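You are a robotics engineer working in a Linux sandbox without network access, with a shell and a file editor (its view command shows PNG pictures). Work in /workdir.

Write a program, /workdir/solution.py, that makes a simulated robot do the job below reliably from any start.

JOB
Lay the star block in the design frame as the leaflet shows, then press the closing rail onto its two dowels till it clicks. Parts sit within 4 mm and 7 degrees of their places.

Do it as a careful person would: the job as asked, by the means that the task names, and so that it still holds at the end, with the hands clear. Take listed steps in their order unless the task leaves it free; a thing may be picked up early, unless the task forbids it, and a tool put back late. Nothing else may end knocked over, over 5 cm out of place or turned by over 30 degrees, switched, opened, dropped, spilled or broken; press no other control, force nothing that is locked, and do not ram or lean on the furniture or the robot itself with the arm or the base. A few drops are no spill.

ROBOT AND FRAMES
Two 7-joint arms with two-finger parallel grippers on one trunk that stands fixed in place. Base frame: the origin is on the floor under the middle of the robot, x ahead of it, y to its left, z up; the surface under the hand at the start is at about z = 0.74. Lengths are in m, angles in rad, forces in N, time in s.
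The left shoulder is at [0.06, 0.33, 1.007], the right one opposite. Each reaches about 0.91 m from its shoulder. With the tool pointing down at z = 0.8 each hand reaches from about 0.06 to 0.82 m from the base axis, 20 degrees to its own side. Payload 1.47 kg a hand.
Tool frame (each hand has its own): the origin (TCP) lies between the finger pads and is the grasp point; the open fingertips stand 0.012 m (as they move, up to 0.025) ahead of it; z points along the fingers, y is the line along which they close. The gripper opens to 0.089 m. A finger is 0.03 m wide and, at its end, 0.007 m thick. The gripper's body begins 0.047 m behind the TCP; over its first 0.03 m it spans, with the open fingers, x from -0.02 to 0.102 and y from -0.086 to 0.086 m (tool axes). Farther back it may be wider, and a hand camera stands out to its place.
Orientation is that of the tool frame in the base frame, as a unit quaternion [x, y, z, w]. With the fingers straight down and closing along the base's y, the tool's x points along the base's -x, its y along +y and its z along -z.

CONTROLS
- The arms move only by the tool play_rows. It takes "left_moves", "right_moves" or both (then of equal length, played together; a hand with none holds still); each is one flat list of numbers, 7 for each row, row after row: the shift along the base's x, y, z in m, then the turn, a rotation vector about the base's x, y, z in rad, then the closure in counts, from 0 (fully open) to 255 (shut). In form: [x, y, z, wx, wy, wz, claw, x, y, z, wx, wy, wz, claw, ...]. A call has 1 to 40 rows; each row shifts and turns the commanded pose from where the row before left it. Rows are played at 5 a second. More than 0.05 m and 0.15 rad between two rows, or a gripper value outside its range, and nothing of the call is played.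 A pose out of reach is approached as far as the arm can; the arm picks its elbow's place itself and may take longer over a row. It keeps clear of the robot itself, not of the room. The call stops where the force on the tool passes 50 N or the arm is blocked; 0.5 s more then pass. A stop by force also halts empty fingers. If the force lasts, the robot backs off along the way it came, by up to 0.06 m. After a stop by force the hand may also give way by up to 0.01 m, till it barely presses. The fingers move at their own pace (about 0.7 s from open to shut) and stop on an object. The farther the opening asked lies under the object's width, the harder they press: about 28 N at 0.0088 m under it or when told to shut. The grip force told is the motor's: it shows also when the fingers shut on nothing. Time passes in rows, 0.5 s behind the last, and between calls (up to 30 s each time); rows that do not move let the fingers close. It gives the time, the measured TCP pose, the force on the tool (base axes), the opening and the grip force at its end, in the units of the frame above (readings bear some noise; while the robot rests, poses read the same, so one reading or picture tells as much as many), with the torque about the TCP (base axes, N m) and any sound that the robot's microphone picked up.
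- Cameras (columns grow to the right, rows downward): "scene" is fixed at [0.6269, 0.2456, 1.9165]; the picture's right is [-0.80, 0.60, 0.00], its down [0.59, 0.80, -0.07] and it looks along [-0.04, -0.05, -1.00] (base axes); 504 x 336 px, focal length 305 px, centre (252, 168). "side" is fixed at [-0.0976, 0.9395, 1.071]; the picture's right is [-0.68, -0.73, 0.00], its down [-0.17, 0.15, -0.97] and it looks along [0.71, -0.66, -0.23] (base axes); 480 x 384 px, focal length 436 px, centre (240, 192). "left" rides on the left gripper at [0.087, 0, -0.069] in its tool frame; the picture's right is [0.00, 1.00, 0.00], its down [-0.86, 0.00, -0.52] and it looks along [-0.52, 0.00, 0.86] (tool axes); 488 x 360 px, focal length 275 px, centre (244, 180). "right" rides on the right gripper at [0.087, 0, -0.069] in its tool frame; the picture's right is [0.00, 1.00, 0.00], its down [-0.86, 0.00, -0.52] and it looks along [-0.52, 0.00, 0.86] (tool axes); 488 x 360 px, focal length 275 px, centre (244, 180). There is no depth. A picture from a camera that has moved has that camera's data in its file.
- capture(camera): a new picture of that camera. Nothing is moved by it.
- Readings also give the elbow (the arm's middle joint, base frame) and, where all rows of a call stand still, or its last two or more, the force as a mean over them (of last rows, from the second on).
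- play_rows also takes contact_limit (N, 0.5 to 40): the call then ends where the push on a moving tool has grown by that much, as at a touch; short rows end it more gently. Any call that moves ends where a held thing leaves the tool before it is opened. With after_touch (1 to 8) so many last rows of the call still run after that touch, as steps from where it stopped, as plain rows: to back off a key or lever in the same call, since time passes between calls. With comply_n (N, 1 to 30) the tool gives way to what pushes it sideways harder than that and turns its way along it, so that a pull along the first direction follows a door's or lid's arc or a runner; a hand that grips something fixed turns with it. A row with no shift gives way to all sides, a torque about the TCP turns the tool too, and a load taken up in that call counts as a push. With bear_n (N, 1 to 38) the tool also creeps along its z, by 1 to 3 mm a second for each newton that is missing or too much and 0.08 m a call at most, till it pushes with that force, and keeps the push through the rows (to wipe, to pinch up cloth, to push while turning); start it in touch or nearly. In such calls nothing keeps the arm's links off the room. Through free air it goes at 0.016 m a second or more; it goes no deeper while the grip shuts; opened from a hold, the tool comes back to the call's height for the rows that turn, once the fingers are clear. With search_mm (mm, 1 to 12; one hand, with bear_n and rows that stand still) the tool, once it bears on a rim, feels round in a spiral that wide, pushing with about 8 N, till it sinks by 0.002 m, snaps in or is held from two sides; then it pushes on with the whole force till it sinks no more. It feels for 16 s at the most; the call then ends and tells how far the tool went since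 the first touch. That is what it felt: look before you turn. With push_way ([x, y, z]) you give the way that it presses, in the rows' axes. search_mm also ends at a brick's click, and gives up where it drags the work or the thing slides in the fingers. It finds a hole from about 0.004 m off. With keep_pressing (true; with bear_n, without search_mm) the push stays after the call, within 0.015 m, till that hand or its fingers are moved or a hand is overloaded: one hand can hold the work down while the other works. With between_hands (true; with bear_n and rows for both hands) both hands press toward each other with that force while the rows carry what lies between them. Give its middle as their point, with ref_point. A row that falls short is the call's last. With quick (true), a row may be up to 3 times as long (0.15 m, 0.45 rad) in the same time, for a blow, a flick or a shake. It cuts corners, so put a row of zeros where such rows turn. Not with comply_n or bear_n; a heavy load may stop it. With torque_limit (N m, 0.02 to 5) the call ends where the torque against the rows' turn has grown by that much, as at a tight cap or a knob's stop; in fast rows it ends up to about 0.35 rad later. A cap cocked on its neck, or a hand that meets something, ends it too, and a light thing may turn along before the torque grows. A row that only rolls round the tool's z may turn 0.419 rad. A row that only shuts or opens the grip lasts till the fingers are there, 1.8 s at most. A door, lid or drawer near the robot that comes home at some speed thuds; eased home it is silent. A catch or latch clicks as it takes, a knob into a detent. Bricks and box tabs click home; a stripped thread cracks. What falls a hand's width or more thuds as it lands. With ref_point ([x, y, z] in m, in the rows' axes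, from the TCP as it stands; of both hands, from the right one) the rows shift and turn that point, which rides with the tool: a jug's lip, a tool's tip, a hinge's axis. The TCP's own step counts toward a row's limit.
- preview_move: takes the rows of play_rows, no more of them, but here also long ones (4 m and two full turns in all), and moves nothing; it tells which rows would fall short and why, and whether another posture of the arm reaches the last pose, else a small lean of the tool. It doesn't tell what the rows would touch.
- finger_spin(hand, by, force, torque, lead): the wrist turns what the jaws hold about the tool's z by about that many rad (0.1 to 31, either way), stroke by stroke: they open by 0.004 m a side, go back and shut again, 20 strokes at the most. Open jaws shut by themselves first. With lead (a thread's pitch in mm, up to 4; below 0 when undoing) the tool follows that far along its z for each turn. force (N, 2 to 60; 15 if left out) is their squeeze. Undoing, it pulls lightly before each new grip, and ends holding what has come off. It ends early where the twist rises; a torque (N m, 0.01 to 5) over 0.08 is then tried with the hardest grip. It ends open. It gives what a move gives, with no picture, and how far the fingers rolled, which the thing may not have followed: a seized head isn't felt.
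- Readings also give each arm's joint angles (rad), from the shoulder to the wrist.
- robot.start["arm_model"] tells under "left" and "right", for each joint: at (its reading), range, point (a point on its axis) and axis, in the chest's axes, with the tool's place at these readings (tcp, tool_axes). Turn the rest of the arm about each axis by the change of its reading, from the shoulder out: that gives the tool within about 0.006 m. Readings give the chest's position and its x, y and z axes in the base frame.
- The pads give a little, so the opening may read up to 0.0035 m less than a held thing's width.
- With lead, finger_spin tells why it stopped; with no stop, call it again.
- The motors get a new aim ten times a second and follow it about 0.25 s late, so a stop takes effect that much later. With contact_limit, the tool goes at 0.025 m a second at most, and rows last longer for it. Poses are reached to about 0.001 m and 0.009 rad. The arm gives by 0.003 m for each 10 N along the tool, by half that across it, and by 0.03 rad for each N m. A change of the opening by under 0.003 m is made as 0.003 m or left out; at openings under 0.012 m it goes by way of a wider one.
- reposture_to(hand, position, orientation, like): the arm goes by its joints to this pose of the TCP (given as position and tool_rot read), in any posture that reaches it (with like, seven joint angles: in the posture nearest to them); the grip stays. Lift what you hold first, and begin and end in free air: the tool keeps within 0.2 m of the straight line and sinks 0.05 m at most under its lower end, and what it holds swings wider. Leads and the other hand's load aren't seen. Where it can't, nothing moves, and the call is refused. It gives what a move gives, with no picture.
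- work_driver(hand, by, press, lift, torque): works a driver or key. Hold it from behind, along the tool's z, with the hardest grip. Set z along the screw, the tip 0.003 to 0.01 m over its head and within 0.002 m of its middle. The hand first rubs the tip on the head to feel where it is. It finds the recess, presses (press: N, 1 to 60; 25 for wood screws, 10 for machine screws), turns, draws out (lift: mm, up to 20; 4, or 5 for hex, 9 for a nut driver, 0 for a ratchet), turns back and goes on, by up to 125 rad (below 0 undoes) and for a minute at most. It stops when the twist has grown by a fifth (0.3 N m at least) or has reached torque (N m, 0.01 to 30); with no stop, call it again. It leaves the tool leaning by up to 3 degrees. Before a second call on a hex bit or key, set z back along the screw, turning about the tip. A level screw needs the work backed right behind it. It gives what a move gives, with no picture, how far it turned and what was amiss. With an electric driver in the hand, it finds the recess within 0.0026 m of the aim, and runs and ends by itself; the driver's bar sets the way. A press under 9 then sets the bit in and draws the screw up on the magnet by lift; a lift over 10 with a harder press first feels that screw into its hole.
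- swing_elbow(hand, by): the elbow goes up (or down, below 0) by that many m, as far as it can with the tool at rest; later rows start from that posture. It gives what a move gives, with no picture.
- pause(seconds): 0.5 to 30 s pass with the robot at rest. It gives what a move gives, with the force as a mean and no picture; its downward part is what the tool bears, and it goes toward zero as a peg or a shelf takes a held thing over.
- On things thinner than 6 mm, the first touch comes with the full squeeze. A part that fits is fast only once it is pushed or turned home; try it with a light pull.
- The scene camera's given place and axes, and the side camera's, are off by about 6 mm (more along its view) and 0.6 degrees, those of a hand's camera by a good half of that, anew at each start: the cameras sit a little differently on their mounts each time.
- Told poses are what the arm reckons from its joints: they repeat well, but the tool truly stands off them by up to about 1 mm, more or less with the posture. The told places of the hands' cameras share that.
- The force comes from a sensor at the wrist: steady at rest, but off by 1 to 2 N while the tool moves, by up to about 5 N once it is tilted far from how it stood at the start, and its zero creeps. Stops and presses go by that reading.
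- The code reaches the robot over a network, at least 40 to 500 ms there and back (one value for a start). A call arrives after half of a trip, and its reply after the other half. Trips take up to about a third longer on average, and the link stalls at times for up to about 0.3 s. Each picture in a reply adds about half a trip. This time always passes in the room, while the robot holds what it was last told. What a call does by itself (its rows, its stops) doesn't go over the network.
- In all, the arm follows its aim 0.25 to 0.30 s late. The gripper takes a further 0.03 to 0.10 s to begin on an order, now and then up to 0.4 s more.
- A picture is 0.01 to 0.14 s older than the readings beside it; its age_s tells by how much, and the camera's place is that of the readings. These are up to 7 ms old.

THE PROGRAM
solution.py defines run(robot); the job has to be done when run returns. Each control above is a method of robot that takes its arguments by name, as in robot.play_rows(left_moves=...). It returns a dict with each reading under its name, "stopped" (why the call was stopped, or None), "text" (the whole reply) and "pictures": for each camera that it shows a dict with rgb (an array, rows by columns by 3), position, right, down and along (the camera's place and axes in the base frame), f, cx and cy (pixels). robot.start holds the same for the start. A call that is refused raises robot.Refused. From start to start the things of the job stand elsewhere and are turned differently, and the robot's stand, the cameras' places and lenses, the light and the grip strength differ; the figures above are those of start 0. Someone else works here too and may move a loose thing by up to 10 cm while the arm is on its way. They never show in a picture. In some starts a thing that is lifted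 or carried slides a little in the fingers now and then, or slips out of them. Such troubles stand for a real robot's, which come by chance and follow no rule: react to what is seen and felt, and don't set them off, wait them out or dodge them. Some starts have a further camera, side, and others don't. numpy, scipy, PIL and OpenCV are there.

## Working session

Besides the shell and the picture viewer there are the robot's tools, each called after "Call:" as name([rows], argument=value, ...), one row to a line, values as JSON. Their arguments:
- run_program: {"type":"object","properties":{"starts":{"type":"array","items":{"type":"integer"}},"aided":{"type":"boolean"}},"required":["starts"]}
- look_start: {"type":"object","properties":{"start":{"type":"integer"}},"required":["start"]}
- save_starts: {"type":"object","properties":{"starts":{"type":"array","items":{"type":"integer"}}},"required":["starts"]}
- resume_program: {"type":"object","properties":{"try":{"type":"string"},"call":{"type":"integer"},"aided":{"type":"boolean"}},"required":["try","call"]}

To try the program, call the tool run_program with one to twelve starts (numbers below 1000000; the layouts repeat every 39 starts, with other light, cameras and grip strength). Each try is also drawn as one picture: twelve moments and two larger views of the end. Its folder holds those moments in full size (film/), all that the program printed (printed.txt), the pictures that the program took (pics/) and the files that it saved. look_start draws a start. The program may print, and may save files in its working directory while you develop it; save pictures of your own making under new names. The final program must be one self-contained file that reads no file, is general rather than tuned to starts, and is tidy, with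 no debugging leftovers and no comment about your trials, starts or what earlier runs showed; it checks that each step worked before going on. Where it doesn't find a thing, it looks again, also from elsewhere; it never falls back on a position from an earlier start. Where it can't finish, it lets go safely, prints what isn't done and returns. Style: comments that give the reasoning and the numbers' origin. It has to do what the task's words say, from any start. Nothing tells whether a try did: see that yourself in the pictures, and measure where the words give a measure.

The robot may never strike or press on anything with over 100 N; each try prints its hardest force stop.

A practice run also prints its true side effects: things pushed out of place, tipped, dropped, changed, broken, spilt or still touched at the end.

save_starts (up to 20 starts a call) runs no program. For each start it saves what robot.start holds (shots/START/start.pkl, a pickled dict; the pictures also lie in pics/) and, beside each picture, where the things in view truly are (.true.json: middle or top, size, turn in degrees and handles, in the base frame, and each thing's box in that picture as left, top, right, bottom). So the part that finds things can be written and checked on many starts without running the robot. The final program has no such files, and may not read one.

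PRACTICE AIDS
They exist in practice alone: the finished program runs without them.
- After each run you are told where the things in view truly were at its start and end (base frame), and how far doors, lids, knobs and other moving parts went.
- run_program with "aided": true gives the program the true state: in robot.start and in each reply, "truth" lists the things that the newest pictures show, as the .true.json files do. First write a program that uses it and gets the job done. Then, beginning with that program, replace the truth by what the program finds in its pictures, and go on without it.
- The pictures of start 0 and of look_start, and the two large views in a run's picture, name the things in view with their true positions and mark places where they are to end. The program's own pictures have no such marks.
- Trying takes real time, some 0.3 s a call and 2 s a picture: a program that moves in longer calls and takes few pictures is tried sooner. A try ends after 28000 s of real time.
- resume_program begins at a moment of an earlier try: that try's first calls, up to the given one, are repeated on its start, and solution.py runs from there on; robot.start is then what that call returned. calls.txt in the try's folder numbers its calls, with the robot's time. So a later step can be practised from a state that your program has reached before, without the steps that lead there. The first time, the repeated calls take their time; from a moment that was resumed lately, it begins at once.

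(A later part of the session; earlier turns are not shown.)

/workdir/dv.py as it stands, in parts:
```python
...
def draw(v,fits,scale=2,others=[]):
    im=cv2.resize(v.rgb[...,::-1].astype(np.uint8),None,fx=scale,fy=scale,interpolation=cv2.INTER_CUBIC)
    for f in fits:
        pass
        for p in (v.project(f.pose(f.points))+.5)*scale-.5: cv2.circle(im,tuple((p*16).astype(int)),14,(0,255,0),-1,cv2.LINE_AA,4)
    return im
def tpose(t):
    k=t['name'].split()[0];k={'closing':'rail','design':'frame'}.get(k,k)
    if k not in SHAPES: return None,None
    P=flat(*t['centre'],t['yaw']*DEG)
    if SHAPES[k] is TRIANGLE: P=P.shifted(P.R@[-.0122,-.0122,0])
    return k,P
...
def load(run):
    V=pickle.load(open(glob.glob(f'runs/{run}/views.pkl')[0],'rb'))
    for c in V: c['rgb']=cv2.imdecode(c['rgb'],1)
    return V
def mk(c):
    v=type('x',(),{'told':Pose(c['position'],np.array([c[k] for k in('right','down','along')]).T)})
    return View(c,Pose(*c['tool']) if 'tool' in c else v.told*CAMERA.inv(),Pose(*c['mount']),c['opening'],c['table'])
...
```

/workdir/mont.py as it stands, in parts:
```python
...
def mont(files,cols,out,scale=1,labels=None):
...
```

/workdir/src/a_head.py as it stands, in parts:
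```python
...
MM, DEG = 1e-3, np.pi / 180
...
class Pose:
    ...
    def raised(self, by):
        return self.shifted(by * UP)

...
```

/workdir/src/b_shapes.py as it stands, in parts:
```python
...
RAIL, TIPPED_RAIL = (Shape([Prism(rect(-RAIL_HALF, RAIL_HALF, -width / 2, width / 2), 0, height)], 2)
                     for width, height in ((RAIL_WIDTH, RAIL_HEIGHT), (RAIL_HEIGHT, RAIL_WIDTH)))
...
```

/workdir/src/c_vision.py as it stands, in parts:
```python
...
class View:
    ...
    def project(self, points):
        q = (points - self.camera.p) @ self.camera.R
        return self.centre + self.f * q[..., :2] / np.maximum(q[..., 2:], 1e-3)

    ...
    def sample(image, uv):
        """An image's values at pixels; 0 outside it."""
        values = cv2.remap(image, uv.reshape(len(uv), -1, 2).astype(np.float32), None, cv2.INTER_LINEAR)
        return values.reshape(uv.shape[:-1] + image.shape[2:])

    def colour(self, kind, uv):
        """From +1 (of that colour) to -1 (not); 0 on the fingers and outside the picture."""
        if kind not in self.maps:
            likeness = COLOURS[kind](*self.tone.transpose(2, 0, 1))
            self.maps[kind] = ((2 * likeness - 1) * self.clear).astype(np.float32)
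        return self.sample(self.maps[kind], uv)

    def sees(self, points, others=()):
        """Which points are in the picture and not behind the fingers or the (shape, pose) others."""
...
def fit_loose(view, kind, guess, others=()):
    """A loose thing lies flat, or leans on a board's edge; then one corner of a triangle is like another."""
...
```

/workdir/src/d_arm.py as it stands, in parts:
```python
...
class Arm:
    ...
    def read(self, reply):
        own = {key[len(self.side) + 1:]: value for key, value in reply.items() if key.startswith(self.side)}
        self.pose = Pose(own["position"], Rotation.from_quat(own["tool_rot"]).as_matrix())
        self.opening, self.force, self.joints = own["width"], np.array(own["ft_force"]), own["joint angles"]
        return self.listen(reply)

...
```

Call:
run_program(starts=[1,2,3,7,9,12], aided=true)

```text
start 1: the program ran to its end; ended at 312 s after 187 calls; force stops 0; side effects: st rail is still touched; picture: runs/026_start1/film.png
truly, at the start (base frame, m): design frame middle [0.572, 0.166, 0.755], turned -91.0 degrees; yellow square patch middle [0.586, 0.463, 0.759], turned -88.0 degrees; blue square patch middle [0.338, 0.187, 0.751], turned 124.0 degrees; red triangle patch middle [0.373, 0.069, 0.752], turned 171.0 degrees; white triangle patch middle [0.503, -0.111, 0.759], turned -93.0 degrees; blue square patch middle [0.539, 0.361, 0.759], turned -171.0 degrees; red triangle patch middle [0.586, -0.114, 0.759], turned 3.0 degrees; white triangle patch middle [0.298, -0.103, 0.752], turned -123.0 degrees; blue square patch middle [0.613, 0.644, 0.751], turned 101.0 degrees; red triangle patch middle [0.644, -0.23, 0.759], turned -14.0 degrees; white triangle patch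 middle [0.589, -0.028, 0.759], turned 178.0 degrees; blue square patch middle [0.708, 0.352, 0.759], turned 77.0 degrees; red triangle patch middle [0.782, -0.096, 0.752], turned -106.0 degrees; white triangle patch middle [0.669, -0.028, 0.759], turned -87.0 degrees; closing rail middle [0.74, 0.496, 0.754], turned -133.0 degrees; star block triangle parts board middle [0.587, -0.113, 0.744], turned -90.0 degrees
truly, at the end (base frame, m): design frame middle [0.565, 0.148, 0.755], turned -88.0 degrees; yellow square patch middle [0.586, 0.463, 0.759], turned -88.0 degrees; blue square patch middle [0.338, 0.187, 0.751], turned 124.0 degrees; red triangle patch middle [0.373, 0.069, 0.752], turned 171.0 degrees; white triangle patch middle [0.503, -0.111, 0.759], turned -93.0 degrees; blue square patch middle [0.539, 0.361, 0.759], turned -171.0 degrees; red triangle patch middle [0.586, -0.114, 0.759], turned 3.0 degrees; white triangle patch middle [0.298, -0.103, 0.752], turned -123.0 degrees; blue square patch middle [0.613, 0.644, 0.751], turned 101.0 degrees; red triangle patch middle [0.644, -0.23, 0.759], turned -14.0 degrees; white triangle patch middle [0.589, -0.028, 0.759], turned 178.0 degrees; blue square patch middle [0.708, 0.352, 0.759], turned 77.0 degrees; red triangle patch middle [0.782, -0.096, 0.752], turned -106.0 degrees; white triangle patch middle [0.669, -0.028, 0.759], turned -87.0 degrees; closing rail middle [0.458, 0.144, 0.783], turned 93.0 degrees; star block triangle parts board middle [0.587, -0.113, 0.744], turned -90.0 degrees
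Traceback (most recent call last):
  File "solution.py", line 1622, in run
    try: _run(robot)
         ~~~~^^^^^^^
  File "solution.py", line 1552, in run
    job.work()
    ~~~~~~~~^^
  File "solution.py", line 1522, in work
    self.lay(self.missing()[0])
    ~~~~~~~~^^^^^^^^^^^^^^^^^^^
  File "solution.py", line 1585, in g
    r = f(*a, **k)
  File "solution.py", line 1439, in lay
    self.set_in(arm, step, plan.goal)
    ~~~~~~~~~~~^^^^^^^^^^^^^^^^^^^^^^
  File "solution.py", line 1383, in set_in
    frame = self.lower(arm, self.sight(arm), entry)
  File "solution.py", line 1659, in _lower
    raise Fin
<run_path>.Fin
t 311.5 views 45

start 2: the program ran to its end; ended at 306 s after 184 calls; force stops 0; side effects: st rail is still touched; picture: runs/026_start2/film.png
truly, at the start (base frame, m): design frame middle [0.607, 0.019, 0.755], turned -90.0 degrees; yellow square patch middle [0.563, 0.306, 0.759], turned -89.0 degrees; blue square patch middle [0.429, 0.365, 0.758], turned -126.0 degrees; red triangle patch middle [0.489, -0.173, 0.759], turned -90.0 degrees; white triangle patch middle [0.416, -0.321, 0.757], turned -102.0 degrees; blue square patch middle [0.587, 0.424, 0.759], turned -40.0 degrees; red triangle patch middle [0.569, -0.262, 0.759], turned 1.0 degrees; white triangle patch middle [0.378, -0.421, 0.752], turned 172.0 degrees; blue square patch middle [0.408, 0.462, 0.751], turned 171.0 degrees; red triangle patch middle [0.566, -0.342, 0.759], turned -94.0 degrees; white triangle patch middle [0.574, -0.176, 0.759], turned 176.0 degrees; blue square patch middle [0.61, 0.215, 0.759], turned 116.0 degrees; red triangle patch middle [0.786, -0.288, 0.752], turned 111.0 degrees; white triangle patch middle [0.684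, -0.173, 0.759], turned 128.0 degrees; closing rail middle [0.724, 0.306, 0.748], turned -90.0 degrees; doll quilt middle [0.591, -0.532, 0.759], its own corners [[0.567, -0.574, 0.741], [0.502, -0.521, 0.741], [0.723, -0.532, 0.741], [0.675, -0.647, 0.741]], 26% lying open
truly, at the end (base frame, m): design frame middle [0.598, 0.028, 0.755], turned -92.0 degrees; yellow square patch middle [0.563, 0.306, 0.759], turned -89.0 degrees; blue square patch middle [0.429, 0.365, 0.758], turned -126.0 degrees; red triangle patch middle [0.489, -0.173, 0.759], turned -90.0 degrees; white triangle patch middle [0.416, -0.321, 0.757], turned -102.0 degrees; blue square patch middle [0.587, 0.424, 0.759], turned -40.0 degrees; red triangle patch middle [0.569, -0.262, 0.759], turned 1.0 degrees; white triangle patch middle [0.378, -0.421, 0.752], turned 172.0 degrees; blue square patch middle [0.408, 0.462, 0.751], turned 171.0 degrees; red triangle patch middle [0.566, -0.342, 0.759], turned -94.0 degrees; white triangle patch middle [0.574, -0.176, 0.759], turned 176.0 degrees; blue square patch middle [0.61, 0.215, 0.759], turned 116.0 degrees; red triangle patch middle [0.786, -0.288, 0.752], turned 111.0 degrees; white triangle patch middle [0.684, -0.173, 0.759], turned 128.0 degrees; closing rail middle [0.495, 0.033, 0.779], turned 88.0 degrees; star block triangle parts board middle [0.57, -0.26, 0.744], turned -92.0 degrees
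Traceback (most recent call last):
  File "solution.py", line 1622, in run
    try: _run(robot)
         ~~~~^^^^^^^
  File "solution.py", line 1552, in run
    job.work()
    ~~~~~~~~^^
  File "solution.py", line 1522, in work
    self.lay(self.missing()[0])
    ~~~~~~~~^^^^^^^^^^^^^^^^^^^
  File "solution.py", line 1585, in g
    r = f(*a, **k)
  File "solution.py", line 1439, in lay
    self.set_in(arm, step, plan.goal)
    ~~~~~~~~~~~^^^^^^^^^^^^^^^^^^^^^^
  File "solution.py", line 1383, in set_in
    frame = self.lower(arm, self.sight(arm), entry)
  File "solution.py", line 1659, in _lower
    raise Fin
<run_path>.Fin
t 305.5 views 49

start 3: the program ran to its end; ended at 375 s after 202 calls; force stops 0; side effects: st rail is still touched; picture: runs/026_start3/film.png
truly, at the start (base frame, m): design frame middle [0.642, 0.069, 0.755], turned -92.0 degrees; yellow square patch middle [0.647, 0.362, 0.759], turned -96.0 degrees; blue square patch middle [0.512, 0.467, 0.757], turned 6.0 degrees; red triangle patch middle [0.369, 0.015, 0.752], turned 151.0 degrees; white triangle patch middle [0.386, -0.115, 0.752], turned 144.0 degrees; blue square patch middle [0.798, 0.412, 0.758], turned 122.0 degrees; red triangle patch middle [0.635, -0.216, 0.759], turned 3.0 degrees; white triangle patch middle [0.555, -0.299, 0.759], turned 92.0 degrees; blue square patch middle [0.698, 0.454, 0.759], turned 102.0 degrees; red triangle patch middle [0.635, -0.296, 0.759], turned -92.0 degrees; white triangle patch middle [0.637, -0.13, 0.759], turned 178.0 degrees; blue square patch middle [0.353, 0.246, 0.751], turned 174.0 degrees; red triangle patch middle [0.91, -0.239, 0.752], turned -122.0 degrees; white triangle patch middle [0.718,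 -0.13, 0.759], turned -87.0 degrees; closing rail middle [0.604, 0.479, 0.756], turned -100.0 degrees; star block triangle parts board middle [0.636, -0.215, 0.744], turned -90.0 degrees
truly, at the end (base frame, m): design frame middle [0.637, 0.084, 0.755], turned -95.0 degrees; yellow square patch middle [0.647, 0.362, 0.759], turned -96.0 degrees; blue square patch middle [0.512, 0.467, 0.757], turned 6.0 degrees; red triangle patch middle [0.369, 0.015, 0.752], turned 151.0 degrees; white triangle patch middle [0.386, -0.115, 0.752], turned 144.0 degrees; blue square patch middle [0.798, 0.412, 0.758], turned 122.0 degrees; red triangle patch middle [0.635, -0.216, 0.759], turned 3.0 degrees; white triangle patch middle [0.555, -0.299, 0.759], turned 92.0 degrees; blue square patch middle [0.698, 0.454, 0.759], turned 102.0 degrees; red triangle patch middle [0.635, -0.296, 0.759], turned -92.0 degrees; white triangle patch middle [0.637, -0.13, 0.759], turned 178.0 degrees; blue square patch middle [0.353, 0.246, 0.751], turned 174.0 degrees; red triangle patch middle [0.91, -0.239, 0.752], turned -122.0 degrees; white triangle patch middle [0.718, -0.13, 0.759], turned -87.0 degrees; closing rail middle [0.532, 0.096, 0.779], turned 86.0 degrees; star block triangle parts board middle [0.636, -0.215, 0.744], turned -90.0 degrees
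Traceback (most recent call last):
  File "solution.py", line 1622, in run
    try: _run(robot)
         ~~~~^^^^^^^
  File "solution.py", line 1552, in run
    job.work()
    ~~~~~~~~^^
  File "solution.py", line 1522, in work
    self.lay(self.missing()[0])
    ~~~~~~~~^^^^^^^^^^^^^^^^^^^
  File "solution.py", line 1585, in g
    r = f(*a, **k)
  File "solution.py", line 1439, in lay
    self.set_in(arm, step, plan.goal)
    ~~~~~~~~~~~^^^^^^^^^^^^^^^^^^^^^^
  File "solution.py", line 1383, in set_in
    frame = self.lower(arm, self.sight(arm), entry)
  File "solution.py", line 1659, in _lower
    raise Fin
<run_path>.Fin
t 374.9 views 47

start 7: the program ran to its end; ended at 311 s after 196 calls; force stops 0; side effects: st rail is still touched; picture: runs/026_start7/film.png
truly, at the start (base frame, m): design frame middle [0.585, 0.016, 0.755], turned -95.0 degrees; yellow square patch middle [0.556, 0.321, 0.759], turned -77.0 degrees; blue square patch middle [0.475, 0.248, 0.759], turned -106.0 degrees; red triangle patch middle [0.414, -0.246, 0.752], turned -58.0 degrees; white triangle patch middle [0.526, -0.273, 0.759], turned -96.0 degrees; blue square patch middle [0.384, -0.054, 0.751], turned -13.0 degrees; red triangle patch middle [0.608, -0.28, 0.759], turned 0.0 degrees; white triangle patch middle [0.454, -0.423, 0.757], turned -99.0 degrees; blue square patch middle [0.429, 0.414, 0.759], turned -18.0 degrees; red triangle patch middle [0.605, -0.36, 0.759], turned -95.0 degrees; white triangle patch middle [0.615, -0.194, 0.759], turned 175.0 degrees; blue square patch middle [0.569, 0.24, 0.759], turned -82.0 degrees; red triangle patch middle [0.709, -0.377, 0.759], turned -158.0 degrees; white triangle patch middle [0.7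, -0.2, 0.759], turned 145.0 degrees; closing rail middle [0.642, 0.375, 0.756], turned 81.0 degrees; doll quilt middle [0.591, -0.532, 0.759], its own corners [[0.567, -0.574, 0.741], [0.502, -0.521, 0.741], [0.723, -0.532, 0.741], [0.675, -0.647, 0.741]], 26% lying open
truly, at the end (base frame, m): design frame middle [0.577, 0.025, 0.755], turned -97.0 degrees; yellow square patch middle [0.556, 0.321, 0.759], turned -77.0 degrees; blue square patch middle [0.475, 0.248, 0.759], turned -106.0 degrees; red triangle patch middle [0.414, -0.246, 0.752], turned -58.0 degrees; white triangle patch middle [0.526, -0.273, 0.759], turned -96.0 degrees; blue square patch middle [0.384, -0.054, 0.751], turned -13.0 degrees; red triangle patch middle [0.608, -0.28, 0.759], turned 0.0 degrees; white triangle patch middle [0.454, -0.423, 0.757], turned -99.0 degrees; blue square patch middle [0.429, 0.414, 0.759], turned -18.0 degrees; red triangle patch middle [0.605, -0.36, 0.759], turned -95.0 degrees; white triangle patch middle [0.615, -0.194, 0.759], turned 175.0 degrees; blue square patch middle [0.569, 0.24, 0.759], turned -82.0 degrees; red triangle patch middle [0.709, -0.377, 0.759], turned -158.0 degrees; white triangle patch middle [0.7, -0.2, 0.759], turned 145.0 degrees; closing rail middle [0.474, 0.039, 0.78], turned -97.0 degrees; star block triangle parts board middle [0.61, -0.279, 0.744], turned -93.0 degrees
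Traceback (most recent call last):
  File "solution.py", line 1622, in run
    try: _run(robot)
         ~~~~^^^^^^^
  File "solution.py", line 1552, in run
    job.work()
    ~~~~~~~~^^
  File "solution.py", line 1522, in work
    self.lay(self.missing()[0])
    ~~~~~~~~^^^^^^^^^^^^^^^^^^^
  File "solution.py", line 1585, in g
    r = f(*a, **k)
  File "solution.py", line 1439, in lay
    self.set_in(arm, step, plan.goal)
    ~~~~~~~~~~~^^^^^^^^^^^^^^^^^^^^^^
  File "solution.py", line 1383, in set_in
    frame = self.lower(arm, self.sight(arm), entry)
  File "solution.py", line 1659, in _lower
    raise Fin
<run_path>.Fin
t 311.3 views 55

start 9: the program ran to its end; ended at 391 s after 210 calls; force stops 0; side effects: st rail is still touched; picture: runs/026_start9/film.png
truly, at the start (base frame, m): design frame middle [0.577, 0.01, 0.755], turned -87.0 degrees; yellow square patch middle [0.548, 0.329, 0.759], turned -91.0 degrees; blue square patch middle [0.427, 0.462, 0.759], turned -165.0 degrees; red triangle patch middle [0.378, -0.174, 0.752], turned -167.0 degrees; white triangle patch middle [0.431, -0.271, 0.756], turned 22.0 degrees; blue square patch middle [0.416, 0.325, 0.759], turned 143.0 degrees; red triangle patch middle [0.594, -0.265, 0.759], turned 3.0 degrees; white triangle patch middle [0.457, -0.377, 0.759], turned 93.0 degrees; blue square patch middle [0.488, 0.22, 0.759], turned 152.0 degrees; red triangle patch middle [0.594, -0.345, 0.759], turned -92.0 degrees; white triangle patch middle [0.597, -0.179, 0.759], turned 178.0 degrees; blue square patch middle [0.695, 0.399, 0.758], turned 78.0 degrees; red triangle patch middle [0.7, -0.364, 0.759], turned -157.0 degrees; white triangle patch middle [0.694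, -0.202, 0.759], turned 166.0 degrees; closing rail middle [0.632, 0.418, 0.756], turned 85.0 degrees; doll quilt middle [0.591, -0.532, 0.759], its own corners [[0.567, -0.574, 0.741], [0.502, -0.521, 0.741], [0.723, -0.532, 0.741], [0.675, -0.647, 0.741]], 26% lying open
truly, at the end (base frame, m): design frame middle [0.577, 0.016, 0.755], turned -89.0 degrees; yellow square patch middle [0.548, 0.329, 0.759], turned -91.0 degrees; blue square patch middle [0.427, 0.462, 0.759], turned -165.0 degrees; red triangle patch middle [0.378, -0.174, 0.752], turned -167.0 degrees; white triangle patch middle [0.431, -0.271, 0.756], turned 22.0 degrees; blue square patch middle [0.416, 0.325, 0.759], turned 143.0 degrees; red triangle patch middle [0.594, -0.265, 0.759], turned 3.0 degrees; white triangle patch middle [0.457, -0.377, 0.759], turned 93.0 degrees; blue square patch middle [0.488, 0.22, 0.759], turned 152.0 degrees; red triangle patch middle [0.594, -0.345, 0.759], turned -92.0 degrees; white triangle patch middle [0.597, -0.179, 0.759], turned 178.0 degrees; blue square patch middle [0.695, 0.399, 0.758], turned 78.0 degrees; red triangle patch middle [0.7, -0.364, 0.759], turned -157.0 degrees; white triangle patch middle [0.694, -0.202, 0.759], turned 166.0 degrees; closing rail middle [0.471, 0.012, 0.786], turned -89.0 degrees; star block triangle parts board middle [0.595, -0.263, 0.744], turned -90.0 degrees
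Traceback (most recent call last):
  File "solution.py", line 1622, in run
    try: _run(robot)
         ~~~~^^^^^^^
  File "solution.py", line 1552, in run
    job.work()
    ~~~~~~~~^^
  File "solution.py", line 1522, in work
    self.lay(self.missing()[0])
    ~~~~~~~~^^^^^^^^^^^^^^^^^^^
  File "solution.py", line 1585, in g
    r = f(*a, **k)
  File "solution.py", line 1439, in lay
    self.set_in(arm, step, plan.goal)
    ~~~~~~~~~~~^^^^^^^^^^^^^^^^^^^^^^
  File "solution.py", line 1383, in set_in
    frame = self.lower(arm, self.sight(arm), entry)
  File "solution.py", line 1659, in _lower
    raise Fin
<run_path>.Fin
t 390.3 views 52

start 12: the program ran to its end; ended at 274 s after 166 calls; force stops 0; side effects: st rail is still touched; picture: runs/026_start12/film.png
truly, at the start (base frame, m): design frame middle [0.652, 0.057, 0.755], turned -87.0 degrees; yellow square patch middle [0.652, 0.345, 0.759], turned -87.0 degrees; blue square patch middle [0.396, 0.434, 0.751], turned -37.0 degrees; red triangle patch middle [0.563, -0.154, 0.759], turned -82.0 degrees; white triangle patch middle [0.453, -0.059, 0.752], turned -144.0 degrees; blue square patch middle [0.452, 0.135, 0.751], turned -57.0 degrees; red triangle patch middle [0.655, -0.23, 0.759], turned 9.0 degrees; white triangle patch middle [0.383, -0.348, 0.752], turned 148.0 degrees; blue square patch middle [0.517, 0.423, 0.759], turned -93.0 degrees; red triangle patch middle [0.663, -0.31, 0.759], turned -86.0 degrees; white triangle patch middle [0.648, -0.145, 0.759], turned -176.0 degrees; blue square patch middle [0.652, 0.262, 0.759], turned -92.0 degrees; red triangle patch middle [0.906, -0.222, 0.752], turned 141.0 degrees; white triangle patch middle [0.358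, -0.186, 0.752], turned 82.0 degrees; closing rail middle [0.713, 0.436, 0.756], turned -164.0 degrees; doll quilt middle [0.641, -0.482, 0.759], its own corners [[0.617, -0.525, 0.741], [0.552, -0.471, 0.741], [0.772, -0.483, 0.741], [0.724, -0.597, 0.741]], 26% lying open
truly, at the end (base frame, m): design frame middle [0.641, 0.054, 0.755], turned -88.0 degrees; yellow square patch middle [0.652, 0.345, 0.759], turned -87.0 degrees; blue square patch middle [0.396, 0.434, 0.751], turned -37.0 degrees; red triangle patch middle [0.563, -0.154, 0.759], turned -82.0 degrees; white triangle patch middle [0.453, -0.059, 0.752], turned -144.0 degrees; blue square patch middle [0.452, 0.135, 0.751], turned -57.0 degrees; red triangle patch middle [0.655, -0.23, 0.759], turned 9.0 degrees; white triangle patch middle [0.383, -0.348, 0.752], turned 148.0 degrees; blue square patch middle [0.517, 0.423, 0.759], turned -93.0 degrees; red triangle patch middle [0.663, -0.31, 0.759], turned -86.0 degrees; white triangle patch middle [0.648, -0.145, 0.759], turned -176.0 degrees; blue square patch middle [0.652, 0.262, 0.759], turned -92.0 degrees; red triangle patch middle [0.906, -0.222, 0.752], turned 141.0 degrees; white triangle patch middle [0.358, -0.186, 0.752], turned 82.0 degrees; closing rail middle [0.538, 0.047, 0.779], turned 92.0 degrees; star block triangle parts board middle [0.656, -0.229, 0.744], turned -84.0 degrees
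Traceback (most recent call last):
  File "solution.py", line 1622, in run
    try: _run(robot)
         ~~~~^^^^^^^
  File "solution.py", line 1552, in run
    job.work()
    ~~~~~~~~^^
  File "solution.py", line 1522, in work
    self.lay(self.missing()[0])
    ~~~~~~~~^^^^^^^^^^^^^^^^^^^
  File "solution.py", line 1585, in g
    r = f(*a, **k)
  File "solution.py", line 1439, in lay
    self.set_in(arm, step, plan.goal)
    ~~~~~~~~~~~^^^^^^^^^^^^^^^^^^^^^^
  File "solution.py", line 1383, in set_in
    frame = self.lower(arm, self.sight(arm), entry)
  File "solution.py", line 1659, in _lower
    raise Fin
<run_path>.Fin
t 274.2 views 44
```

```bash
cd /workdir && for s in 1 2 3 7 9 12; do echo == $s; grep -h "TRIAL\|SETBACK" runs/026_start$s/log.txt | cut -c14- | sed 's/  */ /g' | cut -c1-150; done
```

```text
== 1
off [ 1.1 -0.3] yaw -0.1 true [-0.3 -1.8] z [13.7 13.5 13. 8.4 6.2 6. 5.9 5.9 6. 5.9 5.8] drag [ 0. -2.] [ 0. -1.8]
off [-0.1 0.9] yaw -0.4 true [-0.3 2. ] z [4.7] drag [-1. 0.] [-0.9 -0.3]
off [-1.5 -0.1] yaw -0.2 true [-2.3 -0.9] z [12.5 12.5 12.5 11.7 11.8 8.3 2.5] drag [-4. -1.] [-6. -3.6]
off [-0.1 -2.9] yaw -0.1 true [-2.2 -6.9] z [13.4 13.4 13.5 13.3 13.3 13. 13.1 13.3 12.8 12.6 12.7] drag [0. 0.] [-0. 0.1]
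off [ 1.9 -0.8] yaw -0.4 true [ 0.7 -1.8] z [11.9 11.9 11.9 7.1 4.4] drag [ 1. -4.] [ 0.3 -3.7]
off [-1.2 -0. ] yaw 0.2 true [-2.3 -2. ] z [12.4 12.4 12.3 11.5 11.6 8. 4.8] drag [-4. -2.] [-3.8 -1.5]
off [0.9 0.3] yaw 0.0 true [ 0.7 -1. ] z [12.2 12.1 10.8 10.9 11.2 11.2 10.7 8.6 3.6] drag [ 1. -3.] [ 1. -2.8]
off [-0.6 -2.1] yaw 0.1 true [-0.4 -2.1] z [14.6 14.6 14.5 14.6 14.3 14.3 14. 14.1 13.9 13.7 13.7] drag [0. 0.] [-0.1 -0.5]
off [ 2.1 -0. ] yaw 0.2 true [ 1.7 -0.2] z [13.4 13.3 13.1 9.7 9.4 9.3 7.6 6.9 2.9] drag [ 2. -3.] [ 2.7 -3.1]
off [ 2. -0.2] yaw -0.1 true [ 1.6 -0.4] z [14.2 14.2 14.2 13.8 13.8 13.5 13.5 13.7 13.4 13.1 13.2] drag [0. 0.] [0.2 0.1]
off [0.5 0.6] yaw -0.0 true [0.7 0.7] z [11.8 11.7 9.9 8.9 9.4 9.4 5.4 3.2] drag [-2. -3.] [-1.8 -3. ]
off [-1.2 0.5] yaw 0.3 true [-1.4 -0.3] z [3.5] drag [0. 0.] [-0.9 0.2]
== 2
off [ 0.2 -0.3] yaw -0.0 true [-0.3 0. ] z [4.4] drag [0. 0.] [-0.1 0.2]
off [-2.4 1. ] yaw 0.4 true [-2.3 2. ] z [13. 12.5 12.5 12.5 6.2 0.9] drag [1. 1.] [-0.2 -0.5]
off [-0.1 -0.2] yaw -0.5 true [-1.3 0. ] z [11.2 10.7 10.7 9.9 10. 6.1 0. ] drag [-3. 1.] [-0.2 4.9]
off [-1.6 -0.2] yaw 0.1 true [-1.3 1.1] z [3.7] drag [-2. 1.] [-2.2 -0.2]
off [-0.7 0.5] yaw 0.4 true [-0.3 1.1] z [2.1] drag [0. 1.] [0.2 0.7]
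off [-3. -0.8] yaw 0.2 true [-2.3 0.1] z [13.2 13.2 13.2 12.8 13. 12.9 12.4 12.4 12.2 11.9 8. ] drag [-1. 0.] [-1.1 0.4]
off [0.4 3.2] yaw -0.0 true [-0.4 3.1] z [13. 12.8 12.8 12.7 7.6 1.7] drag [3. 2.] [1.6 0.4]
off [-1.2 -0.9] yaw 0.3 true [-3.3 1.1] z [11.1 11. 10.7 10.9 10.4 9.7 2.6] drag [-4. 1.] [-4.1 0.8]
off [-1.8 0.8] yaw -0.2 true [-3.3 -0.9] z [9.9 9.9 9.6 9.4 9.7 9.7 9.3 9.2 9.3 8.8 8.7] drag [0. 0.] [-0.2 -0.3]
off [-1.9 1.3] yaw 0.0 true [-3.3 0.1] z [11. 10.8 10.8 10.6 8.8 7.1 2.8] drag [-4. 1.] [-1.3 4.8]
off [-0.3 0. ] yaw -0.1 true [0.6 1.3] z [15.2 12.2 11. 11. 10. 10.1 9.4 9.5 9.7 9.5 9.5] drag [1. 1.] [0.6 0.5]
off [ 1.5 -0.2] yaw 0.0 true [1.6 1.4] z [14. 13.7 13.2 13. 13.2 13.2 12.7 12.9 12.8 12.6 12.5] drag [0. 0.] [-0.3 -0.4]
== 3
off [-1.4 0.9] yaw -0.1 true [-1.4 0.3] z [0.7] drag [-2. 0.] [-1.9 0.9]
off [1.2 0.7] yaw 0.2 true [0.6 1.3] z [11. 8.7 7.8 7.2 5.8 5.7 5.6 5.6 6.1 5.9 5.9] drag [1. 1.] [0.8 0.5]
off [0.3 2.7] yaw 0.5 true [-0.4 2.3] z [13. 12.5 12.4 12.3 11.7 11.8 11.2 7.6 6.4 6.4 6.4] drag [0. 1.] [-1.3 -1.5]
off [-2.5 1.3] yaw 0.2 true [-3.5 0.3] z [12.9 13. 13. 13.1 11.5 11.1 10.9 10.9 10.9 11. 10.9] drag [-1. 1.] [-1.2 0.7]
off [ 0.4 -0.5] yaw 0.4 true [-0.5 0.4] z [11.9 8.9 8. 7. 6.6 6.8 4.9] drag [-2. 2.] [-3.2 -0.5]
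off [ 1.5 -0.2] yaw 0.3 true [-1.4 -0.6] z [9.8 9.7 9.6 9.5 9.8 9.5 7.7 7.5 5.5 4.9] drag [1. 0.] [0.8 0.9]
off [0.1 1.4] yaw 0.2 true [-3.4 -2.6] z [9.9 9.7 9.5 9.5 9.7 9.4 9.4 9.1 9.2 9.4 9.4] drag [0. 0.] [ 0.1 -0.1]
off [-0.1 1.5] yaw -0.1 true [-0.7 1.6] z [13.3 13.4 13.3 13.3 8.1 2.2] drag [3. 3.] [ 0.1 -0.4]
off [-0.6 1.2] yaw -0.3 true [-3.5 -1.6] z [10.6 10.4 10.5 10.3 10.2 10.2 10. 9.9 10. 6.1 -1. ] drag [-3. 1.] [-0.9 3.9]
off [-0.1 -1.2] yaw 0.2 true [-1.5 -0.5] z [12.2 9.2 9.1 7.4 7.3 7.3 6.5 2.5] drag [-3. 0.] [-1.9 0.4]
off [0.6 1.2] yaw -0.1 true [1.3 1.7] z [12.2 12.1 6.5 2.4] drag [1. 6.] [0.7 6.1]
off [0.1 2. ] yaw -0.1 true [0.1 1.8] z [12.5 12.9 12.8 12.8 12.9 12.7 12.7 12.8 12.6 12.6 12.5] drag [0. 0.] [0.1 0.3]
== 7
off [ 0.6 -0.6] yaw 0.4 true [-0.6 -1.3] z [8.7 8.7 8.2 6.9 7.1 7.1 5.8 6. 6.1 5.8 5.8] drag [0. 0.] [0.2 0.1]
off [-1. -0.4] yaw 0.1 true [-1.6 -1.4] z [10.6 3.6] drag [-1. -1.] [-1.2 0.3]
off [3.4 0.8] yaw 0.2 true [3.2 1.1] z [13.2 12.8 12.8 12.7 12.7 12.4 12.4 12.1 12.2 12.1 12.1] drag [0. 0.] [-0. -0.5]
off [1.3 2.1] yaw -0.6 true [1. 2.9] z [12.1 12. 12. 12. 12.1 12.1 11.7 11.7 8.4 6.7 5.9] drag [1. 3.] [-0.6 0.6]
off [-1.2 -0. ] yaw 0.1 true [-3.7 -0.5] z [10.7 10.7 10.5 10.4 10.8 10.2 9.6 8.5 7.3 5.8 5.7] drag [-2. 0.] [-1.9 -0.3]
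off [-3. 0.4] yaw 0.2 true [-1.9 2.6] z [14.1 13.7 13.7 13.7 10.1 2.5] drag [1. 2.] [-0.4 0.9]
off [ 1.2 -2.7] yaw -0.1 true [ 0.3 -2. ] z [11. 10.6 6.6 0.2] drag [0. 2.] [0.3 1.5]
off [-0.9 1.1] yaw 0.1 true [-3. 0.6] z [11.3 11. 10.8 10.7 8.1 1.4] drag [1. 1.] [1.5 2.3]
off [ 0.7 -1. ] yaw -0.9 true [ 0.1 -0. ] z [10.8 7.8 3.1] drag [-3. 0.] [-4. -0.4]
off [ 0.3 -0.3] yaw 0.2 true [-1.1 -0. ] z [1.6] drag [-1. 0.] [-0.7 -0.2]
off [-0.9 1.5] yaw -0.0 true [-1.3 2. ] z [11. 5.2 1. ] drag [-4. 2.] [-3.2 3. ]
off [ 2.1 -1. ] yaw 0.0 true [1.9 0.4] z [13.8 13.4 13.3 13.4 13.5 13.4 13.3 13.3 13.3 13.4 13.3] drag [0. 0.] [-1.1 -1.1]
== 9
off [1.2 0.1] yaw 0.2 true [0.6 0.5] z [10.2 9.7 9. 8.2 8.6 7.8 5.4 2.3] drag [-1. -1.] [-0.9 -0.6]
off [-0.1 -1.4] yaw -0.3 true [0.6 0.5] z [11.3 10.3 10.2 10.2 10.2 10.2 6.4 2.5] drag [-2. -1.] [-0.7 1.2]
off [-0.4 -1.1] yaw 0.1 true [0.6 1.5] z [13. 12.9 11.4 11.4 11.6 11.7 6.7 4. ] drag [-1. 0.] [-0.7 0.6]
off [-0.4 -1.1] yaw -0.2 true [-0.4 0.6] z [12.5 12.6 11.1 10.1 9.4 9.7 8.6 8.7 8.9 8.8 8.7] drag [0. 1.] [0. 0.7]
off [1.1 1.7] yaw -0.0 true [0.7 2.5] z [14. 13.6 13.3 13.1 13.5 13.4 12.8 10.1 2.1] drag [3. 1.] [2.7 1.1]
off [ 0.8 -0.3] yaw 0.1 true [ 0.6 -1.3] z [12.2 12.3 10.1 2.2] drag [0. 3.] [0.9 3.2]
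off [ 1.1 -1.7] yaw 0.3 true [ 0.6 -0.3] z [13.5 13.1 13.1 12.5 13.1 12.6 12. 11.7 11.9 11.4 11.4] drag [0. 0.] [-0.2 -0.1]
off [-2.6 0.6] yaw -0.1 true [-2.3 1.8] z [13. 13. 13.1 12.9 9.8 2. ] drag [1. 3.] [-1.6 -1. ]
off [-0.1 -0.9] yaw 0.1 true [-2.5 -3.2] z [10. 9.8 9.8 9.7 9.7 9.7 9.6 9.7 9.8 9.4 9.2] drag [0. 0.] [0.4 0.1]
off [ 1.7 -0.6] yaw 0.2 true [ 0.5 -3.3] z [10.5 10.2 9.9 9.6 10. 9.9 9.6 9.6 9.6 9.7 9.6] drag [0. 0.] [-0.2 -0. ]
off [-1.2 0.6] yaw 0.2 true [-3.4 -1.2] z [10.5 10.2 10.1 9.9 10.2 10. 9.8 9.7 9.6 9.2 9.2] drag [0. 0.] [0. 0.1]
off [1.2 2.1] yaw -0.4 true [-1.4 -0.3] z [9.5 2.1] drag [0. 0.] [-0.1 -0. ]
== 12
off [0.5 1.7] yaw -0.1 true [-0.4 1.6] z [3.1] drag [0. 1.] [0.3 0.8]
off [ 0.1 -1.3] yaw -0.1 true [-0.5 -0.4] z [13.6 13.6 13.6 13.5 13.5 13.4 13.3 13.4 13.3 13.3 13.3] drag [0. 0.] [0.3 0.2]
off [-1.1 1. ] yaw -0.4 true [-2.4 1.7] z [14.6 11.1 4.9] drag [-5. -1.] [-4.3 -1.4]
off [-0.4 1.1] yaw 0.2 true [0.6 1.5] z [3.3] drag [0. 0.] [0.1 0.8]
off [-1. -0.1] yaw 0.0 true [-0.4 -0.3] z [3.9] drag [-1. 0.] [-0.8 0. ]
off [-0.3 -1.3] yaw -0.1 true [-0.4 -1.3] z [14.6 14.7 14.8 14.7 14.4 14.3 14. 14.2 13.9 13.9 13.9] drag [0. 0.] [-0.2 0.5]
off [ 0.7 -0.9] yaw 0.1 true [ 1.6 -1.4] z [14.2 14.3 14.3 14.2 14.4 14.3 14.2 14.3 14.5 14.2 14.2] drag [0. 0.] [0.4 0.6]
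off [-0.6 1.2] yaw -0.3 true [-0.3 0.7] z [4.] drag [-1. 1.] [-1.4 0.5]
off [1.7 0.2] yaw -0.3 true [ 1.6 -0.4] z [14.3 14.2 13.9 13.8 13.8 13.8 8.6 5.9 5.8 5.8 5.8] drag [ 0. -1.] [ 0. -1.1]
off [-0.2 -1.3] yaw -0.1 true [-0.4 -2.3] z [14.4 13.4 13.3 12.7 13.5 13.4 3.7] drag [-3. -2.] [-2.4 -1.7]
off [1.2 1.2] yaw -0.0 true [1.7 1.6] z [14.5 13.6 4.9] drag [-1. -1.] [-1.4 -0.9]
off [ 1.9 -0.6] yaw 0.1 true [ 1.6 -0.4] z [14.1 14.2 14.1 14.1 14.2 13.8 13.7 13.7 13.7 13.5 13.5] drag [0. 0.] [0.4 0. ]
```

```bash
cd /workdir && cat > y5.py <<'EOF'
exec(open('dv.py').read())
V=load('025_start83')
for i in (97,98,104,105,108):
    c=V[i];v=mk(c);T={tpose(t)[0]:tpose(t)[1] for t in c['truth']};P=T['rail'].raised(-8*MM)
    pts=P(RAIL.face);pts=pts[v.sees(pts)];uv=v.project(pts)
    tone=v.sample(v.tone,uv);rgb=v.sample(v.rgb,uv)
    side=P(RAIL.face+[0,.04,-.016]);side=side[v.sees(side)];st=v.sample(v.tone,v.project(side))
    print(i,'rail',np.percentile(tone,[10,50,90],axis=0).T.round(3).tolist(),np.median(rgb,0),'table',np.median(st,0).round(3),v.table_colour)
    print('   ',fit_loose(v,'rail',P))
EOF
python3 y5.py; sed -n 1100,1124p runs/025_start90/log.txt | cut -c1-160
```

```text
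97 rail [[0.165, 0.2, 0.275], [0.017, 0.026, 0.034], [-0.22, -0.083, -0.026]] [222.852 180.446 131.826] table [-0.    -0.    -0.018] [0.312 0.023 5.267]
    rail [411.2  47.7 741.6] y-93.0 t1.0 sup 0.94 out 0.34 col 1.00 mark 0.98 share 1.00 n 70
98 rail [[0.17, 0.201, 0.254], [0.019, 0.024, 0.027], [-0.167, -0.086, -0.05]] [223.617 180.979 132.29 ] table [ 0.003 -0.    -0.045] [0.313 0.024 5.272]
    rail [412.4  46.6 739.5] y-93.5 t0.4 sup 0.96 out 0.53 col 1.00 mark 1.00 share 1.00 n 71
104 rail [[0.169, 0.198, 0.25], [0.018, 0.026, 0.033], [-0.133, -0.058, -0.024]] [188.705 160.532 119.727] table [ 0.002 -0.    -0.013] [0.246 0.038 5.118]
    rail [409.7  48.5 742.7] y-93.3 t0.9 sup 0.90 out 0.39 col 1.00 mark 1.00 share 1.00 n 75
105 rail [[0.162, 0.187, 0.238], [0.016, 0.02, 0.024], [-0.103, -0.038, -0.006]] [237.245 192.17  142.023] table [ 0.001 -0.002  0.007] [0.314 0.024 5.287]
    rail [411.3  46.9 740.2] y-92.9 t0.2 sup 0.93 out 0.20 col 1.00 mark 1.00 share 1.00 n 70
108 rail [[0.154, 0.177, 0.211], [0.015, 0.022, 0.031], [-0.109, -0.038, -0.016]] [199.105 169.775 127.357] table [ 0.002  0.001 -0.007] [0.253 0.039 5.152]
    rail [409.2  48.3 741.2] y-93.4 t1.0 sup 0.96 out 0.33 col 1.00 mark 1.00 share 0.59 n 46
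1094.9   look 175 left
1094.9      find_things [red [461.9 300.9 740.3] y0.9 t0.4 sup 0.83 out 1.00 col 0.99 mark 1.00 share 1.00 n 86, red [358.7 252.1 741.3] y2.5 t0.6 sup 0.84 out 
1094.9 LAY 1 blue loose bbbywrwwwrrrr
1094.9   park left  [ 0.4 -0.1 -0.2  2.5 -0.1  0.8  1.6]
1100.6   move left [ 330.  560. 1050.] y40.4 t0.0 err [0.4 1.  0.4] 0.3 w 20.8
1107.6   move right [674.5 -61.9 879.9] y107.3 t25.7 err [ 0.  -0.5  0.8] 0.2 w 28.8
1107.6   look 176 right
1107.6      find_things [white [720.8  72.8 759.4] y-177.5 t0.9 sup 0.94 out 1.00 col 0.99 mark 1.00 share 1.00 n 93, white [569.7  37.8 760.5] y2.8 t0.6 sup 0.
1107.6 PICK white right cost 12.0 pitch 25 twist 81>-53 roll 0 [662.6 -22.2 761.9] y92.5 t1.1 to [310. 350. 740.] y2.3 t0.0
1112.2   move right [666.9 -38.9 827.4] y107.7 t25.6 err [-0.9 -0.  -0.3] 0.1 w 28.8
1112.2   look 177 right
1112.2      fit_loose white [662.5 -22.2 761.6] y92.6 t0.3 sup 0.90 out 1.00 col 0.99 mark 1.00 share 0.87 n 77
1116.1   feel free [ 0.9 -0.  -0.4] F [0.5 0.9 0.6] w 28.8
1117.5   grip w 14.1 [0.7 0.7 0.7]
1118.9   move right [664.5 -25.9 831.1] y107.5 t24.9 err [-0.4  0.3  0.5] 0.4 w 14.1
1118.9   look 178 right
1118.9      fit_held white [662.7 -21.1 794.7] y92.7 t0.4 sup 0.80 out 1.00 col 1.00 mark 0.97 share 0.39 n 51
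1123.7   move right [305.5 348.9 829.9] y17.0 t25.0 err [0.4 0.1 0.6] 0.2 w 14.1
1128.2   feel TOUCH [-0.6  0.2  9.9] F [0.2 0.4 1.2] w 14.1
1132.6 SETBACK the right hand fell short of its aim
1132.6 FREE
1137.1 SETBACK the right hand fell short of its aim
1137.1 FREE
1141.5 SETBACK the right hand fell short of its aim
1141.5 FREE
```

```bash
cd /workdir && cat > y5.py <<'EOF'
exec(open('dv.py').read())
V=load('025_start83');ims=[]
for i in (97,104,105):
    c=V[i];v=mk(c)
    v.colour('rail',np.zeros((1,2)))
    ims+= [draw(v,[],1),np.dstack([(v.maps['rail']*127+128).astype(np.uint8)]*3),np.dstack([(v.tone[...,0]*500+80).clip(0,255).astype(np.uint8)]*3)]
mont(ims,3,'v/a.png',1,['']*9)
c=V[97];v=mk(c)
print(v.tone[120,200:280:2,0].round(2)); print(v.tone[120,200:280:2,1].round(3)); print(v.tone[120,200:280:2,2].round(2))
EOF
python3 y5.py
```

```text
[0.01 0.02 0.02 0.02 0.03 0.04 0.05 0.05 0.05 0.05 0.06 0.13 0.16 0.18 0.16 0.15 0.15 0.16 0.17 0.17 0.17 0.18 0.18 0.17 0.18 0.18 0.18 0.16 0.13 0.04 0.02 0.04 0.04 0.03 0.04 0.04 0.03 0.03 0.02
 0.02]
[ 0.004  0.005  0.009  0.008  0.007  0.01   0.001 -0.002  0.001  0.002 -0.004  0.008  0.012  0.018  0.023  0.016  0.013  0.017  0.018  0.023  0.023  0.018  0.022  0.021  0.019  0.022  0.021  0.012
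  0.004 -0.004 -0.003  0.003 -0.002 -0.     0.003  0.005  0.003  0.005  0.01   0.007]
[-0.05 -0.08 -0.11 -0.14 -0.17 -0.21 -0.25 -0.28 -0.33 -0.38 -0.41 -0.37 -0.13 -0.06 -0.03 -0.02 -0.01 -0.02 -0.03 -0.03 -0.03 -0.04 -0.04 -0.04 -0.05 -0.06 -0.09 -0.2  -0.55 -0.63 -0.59 -0.53 -0.49
 -0.43 -0.38 -0.32 -0.24 -0.19 -0.16 -0.14]
```

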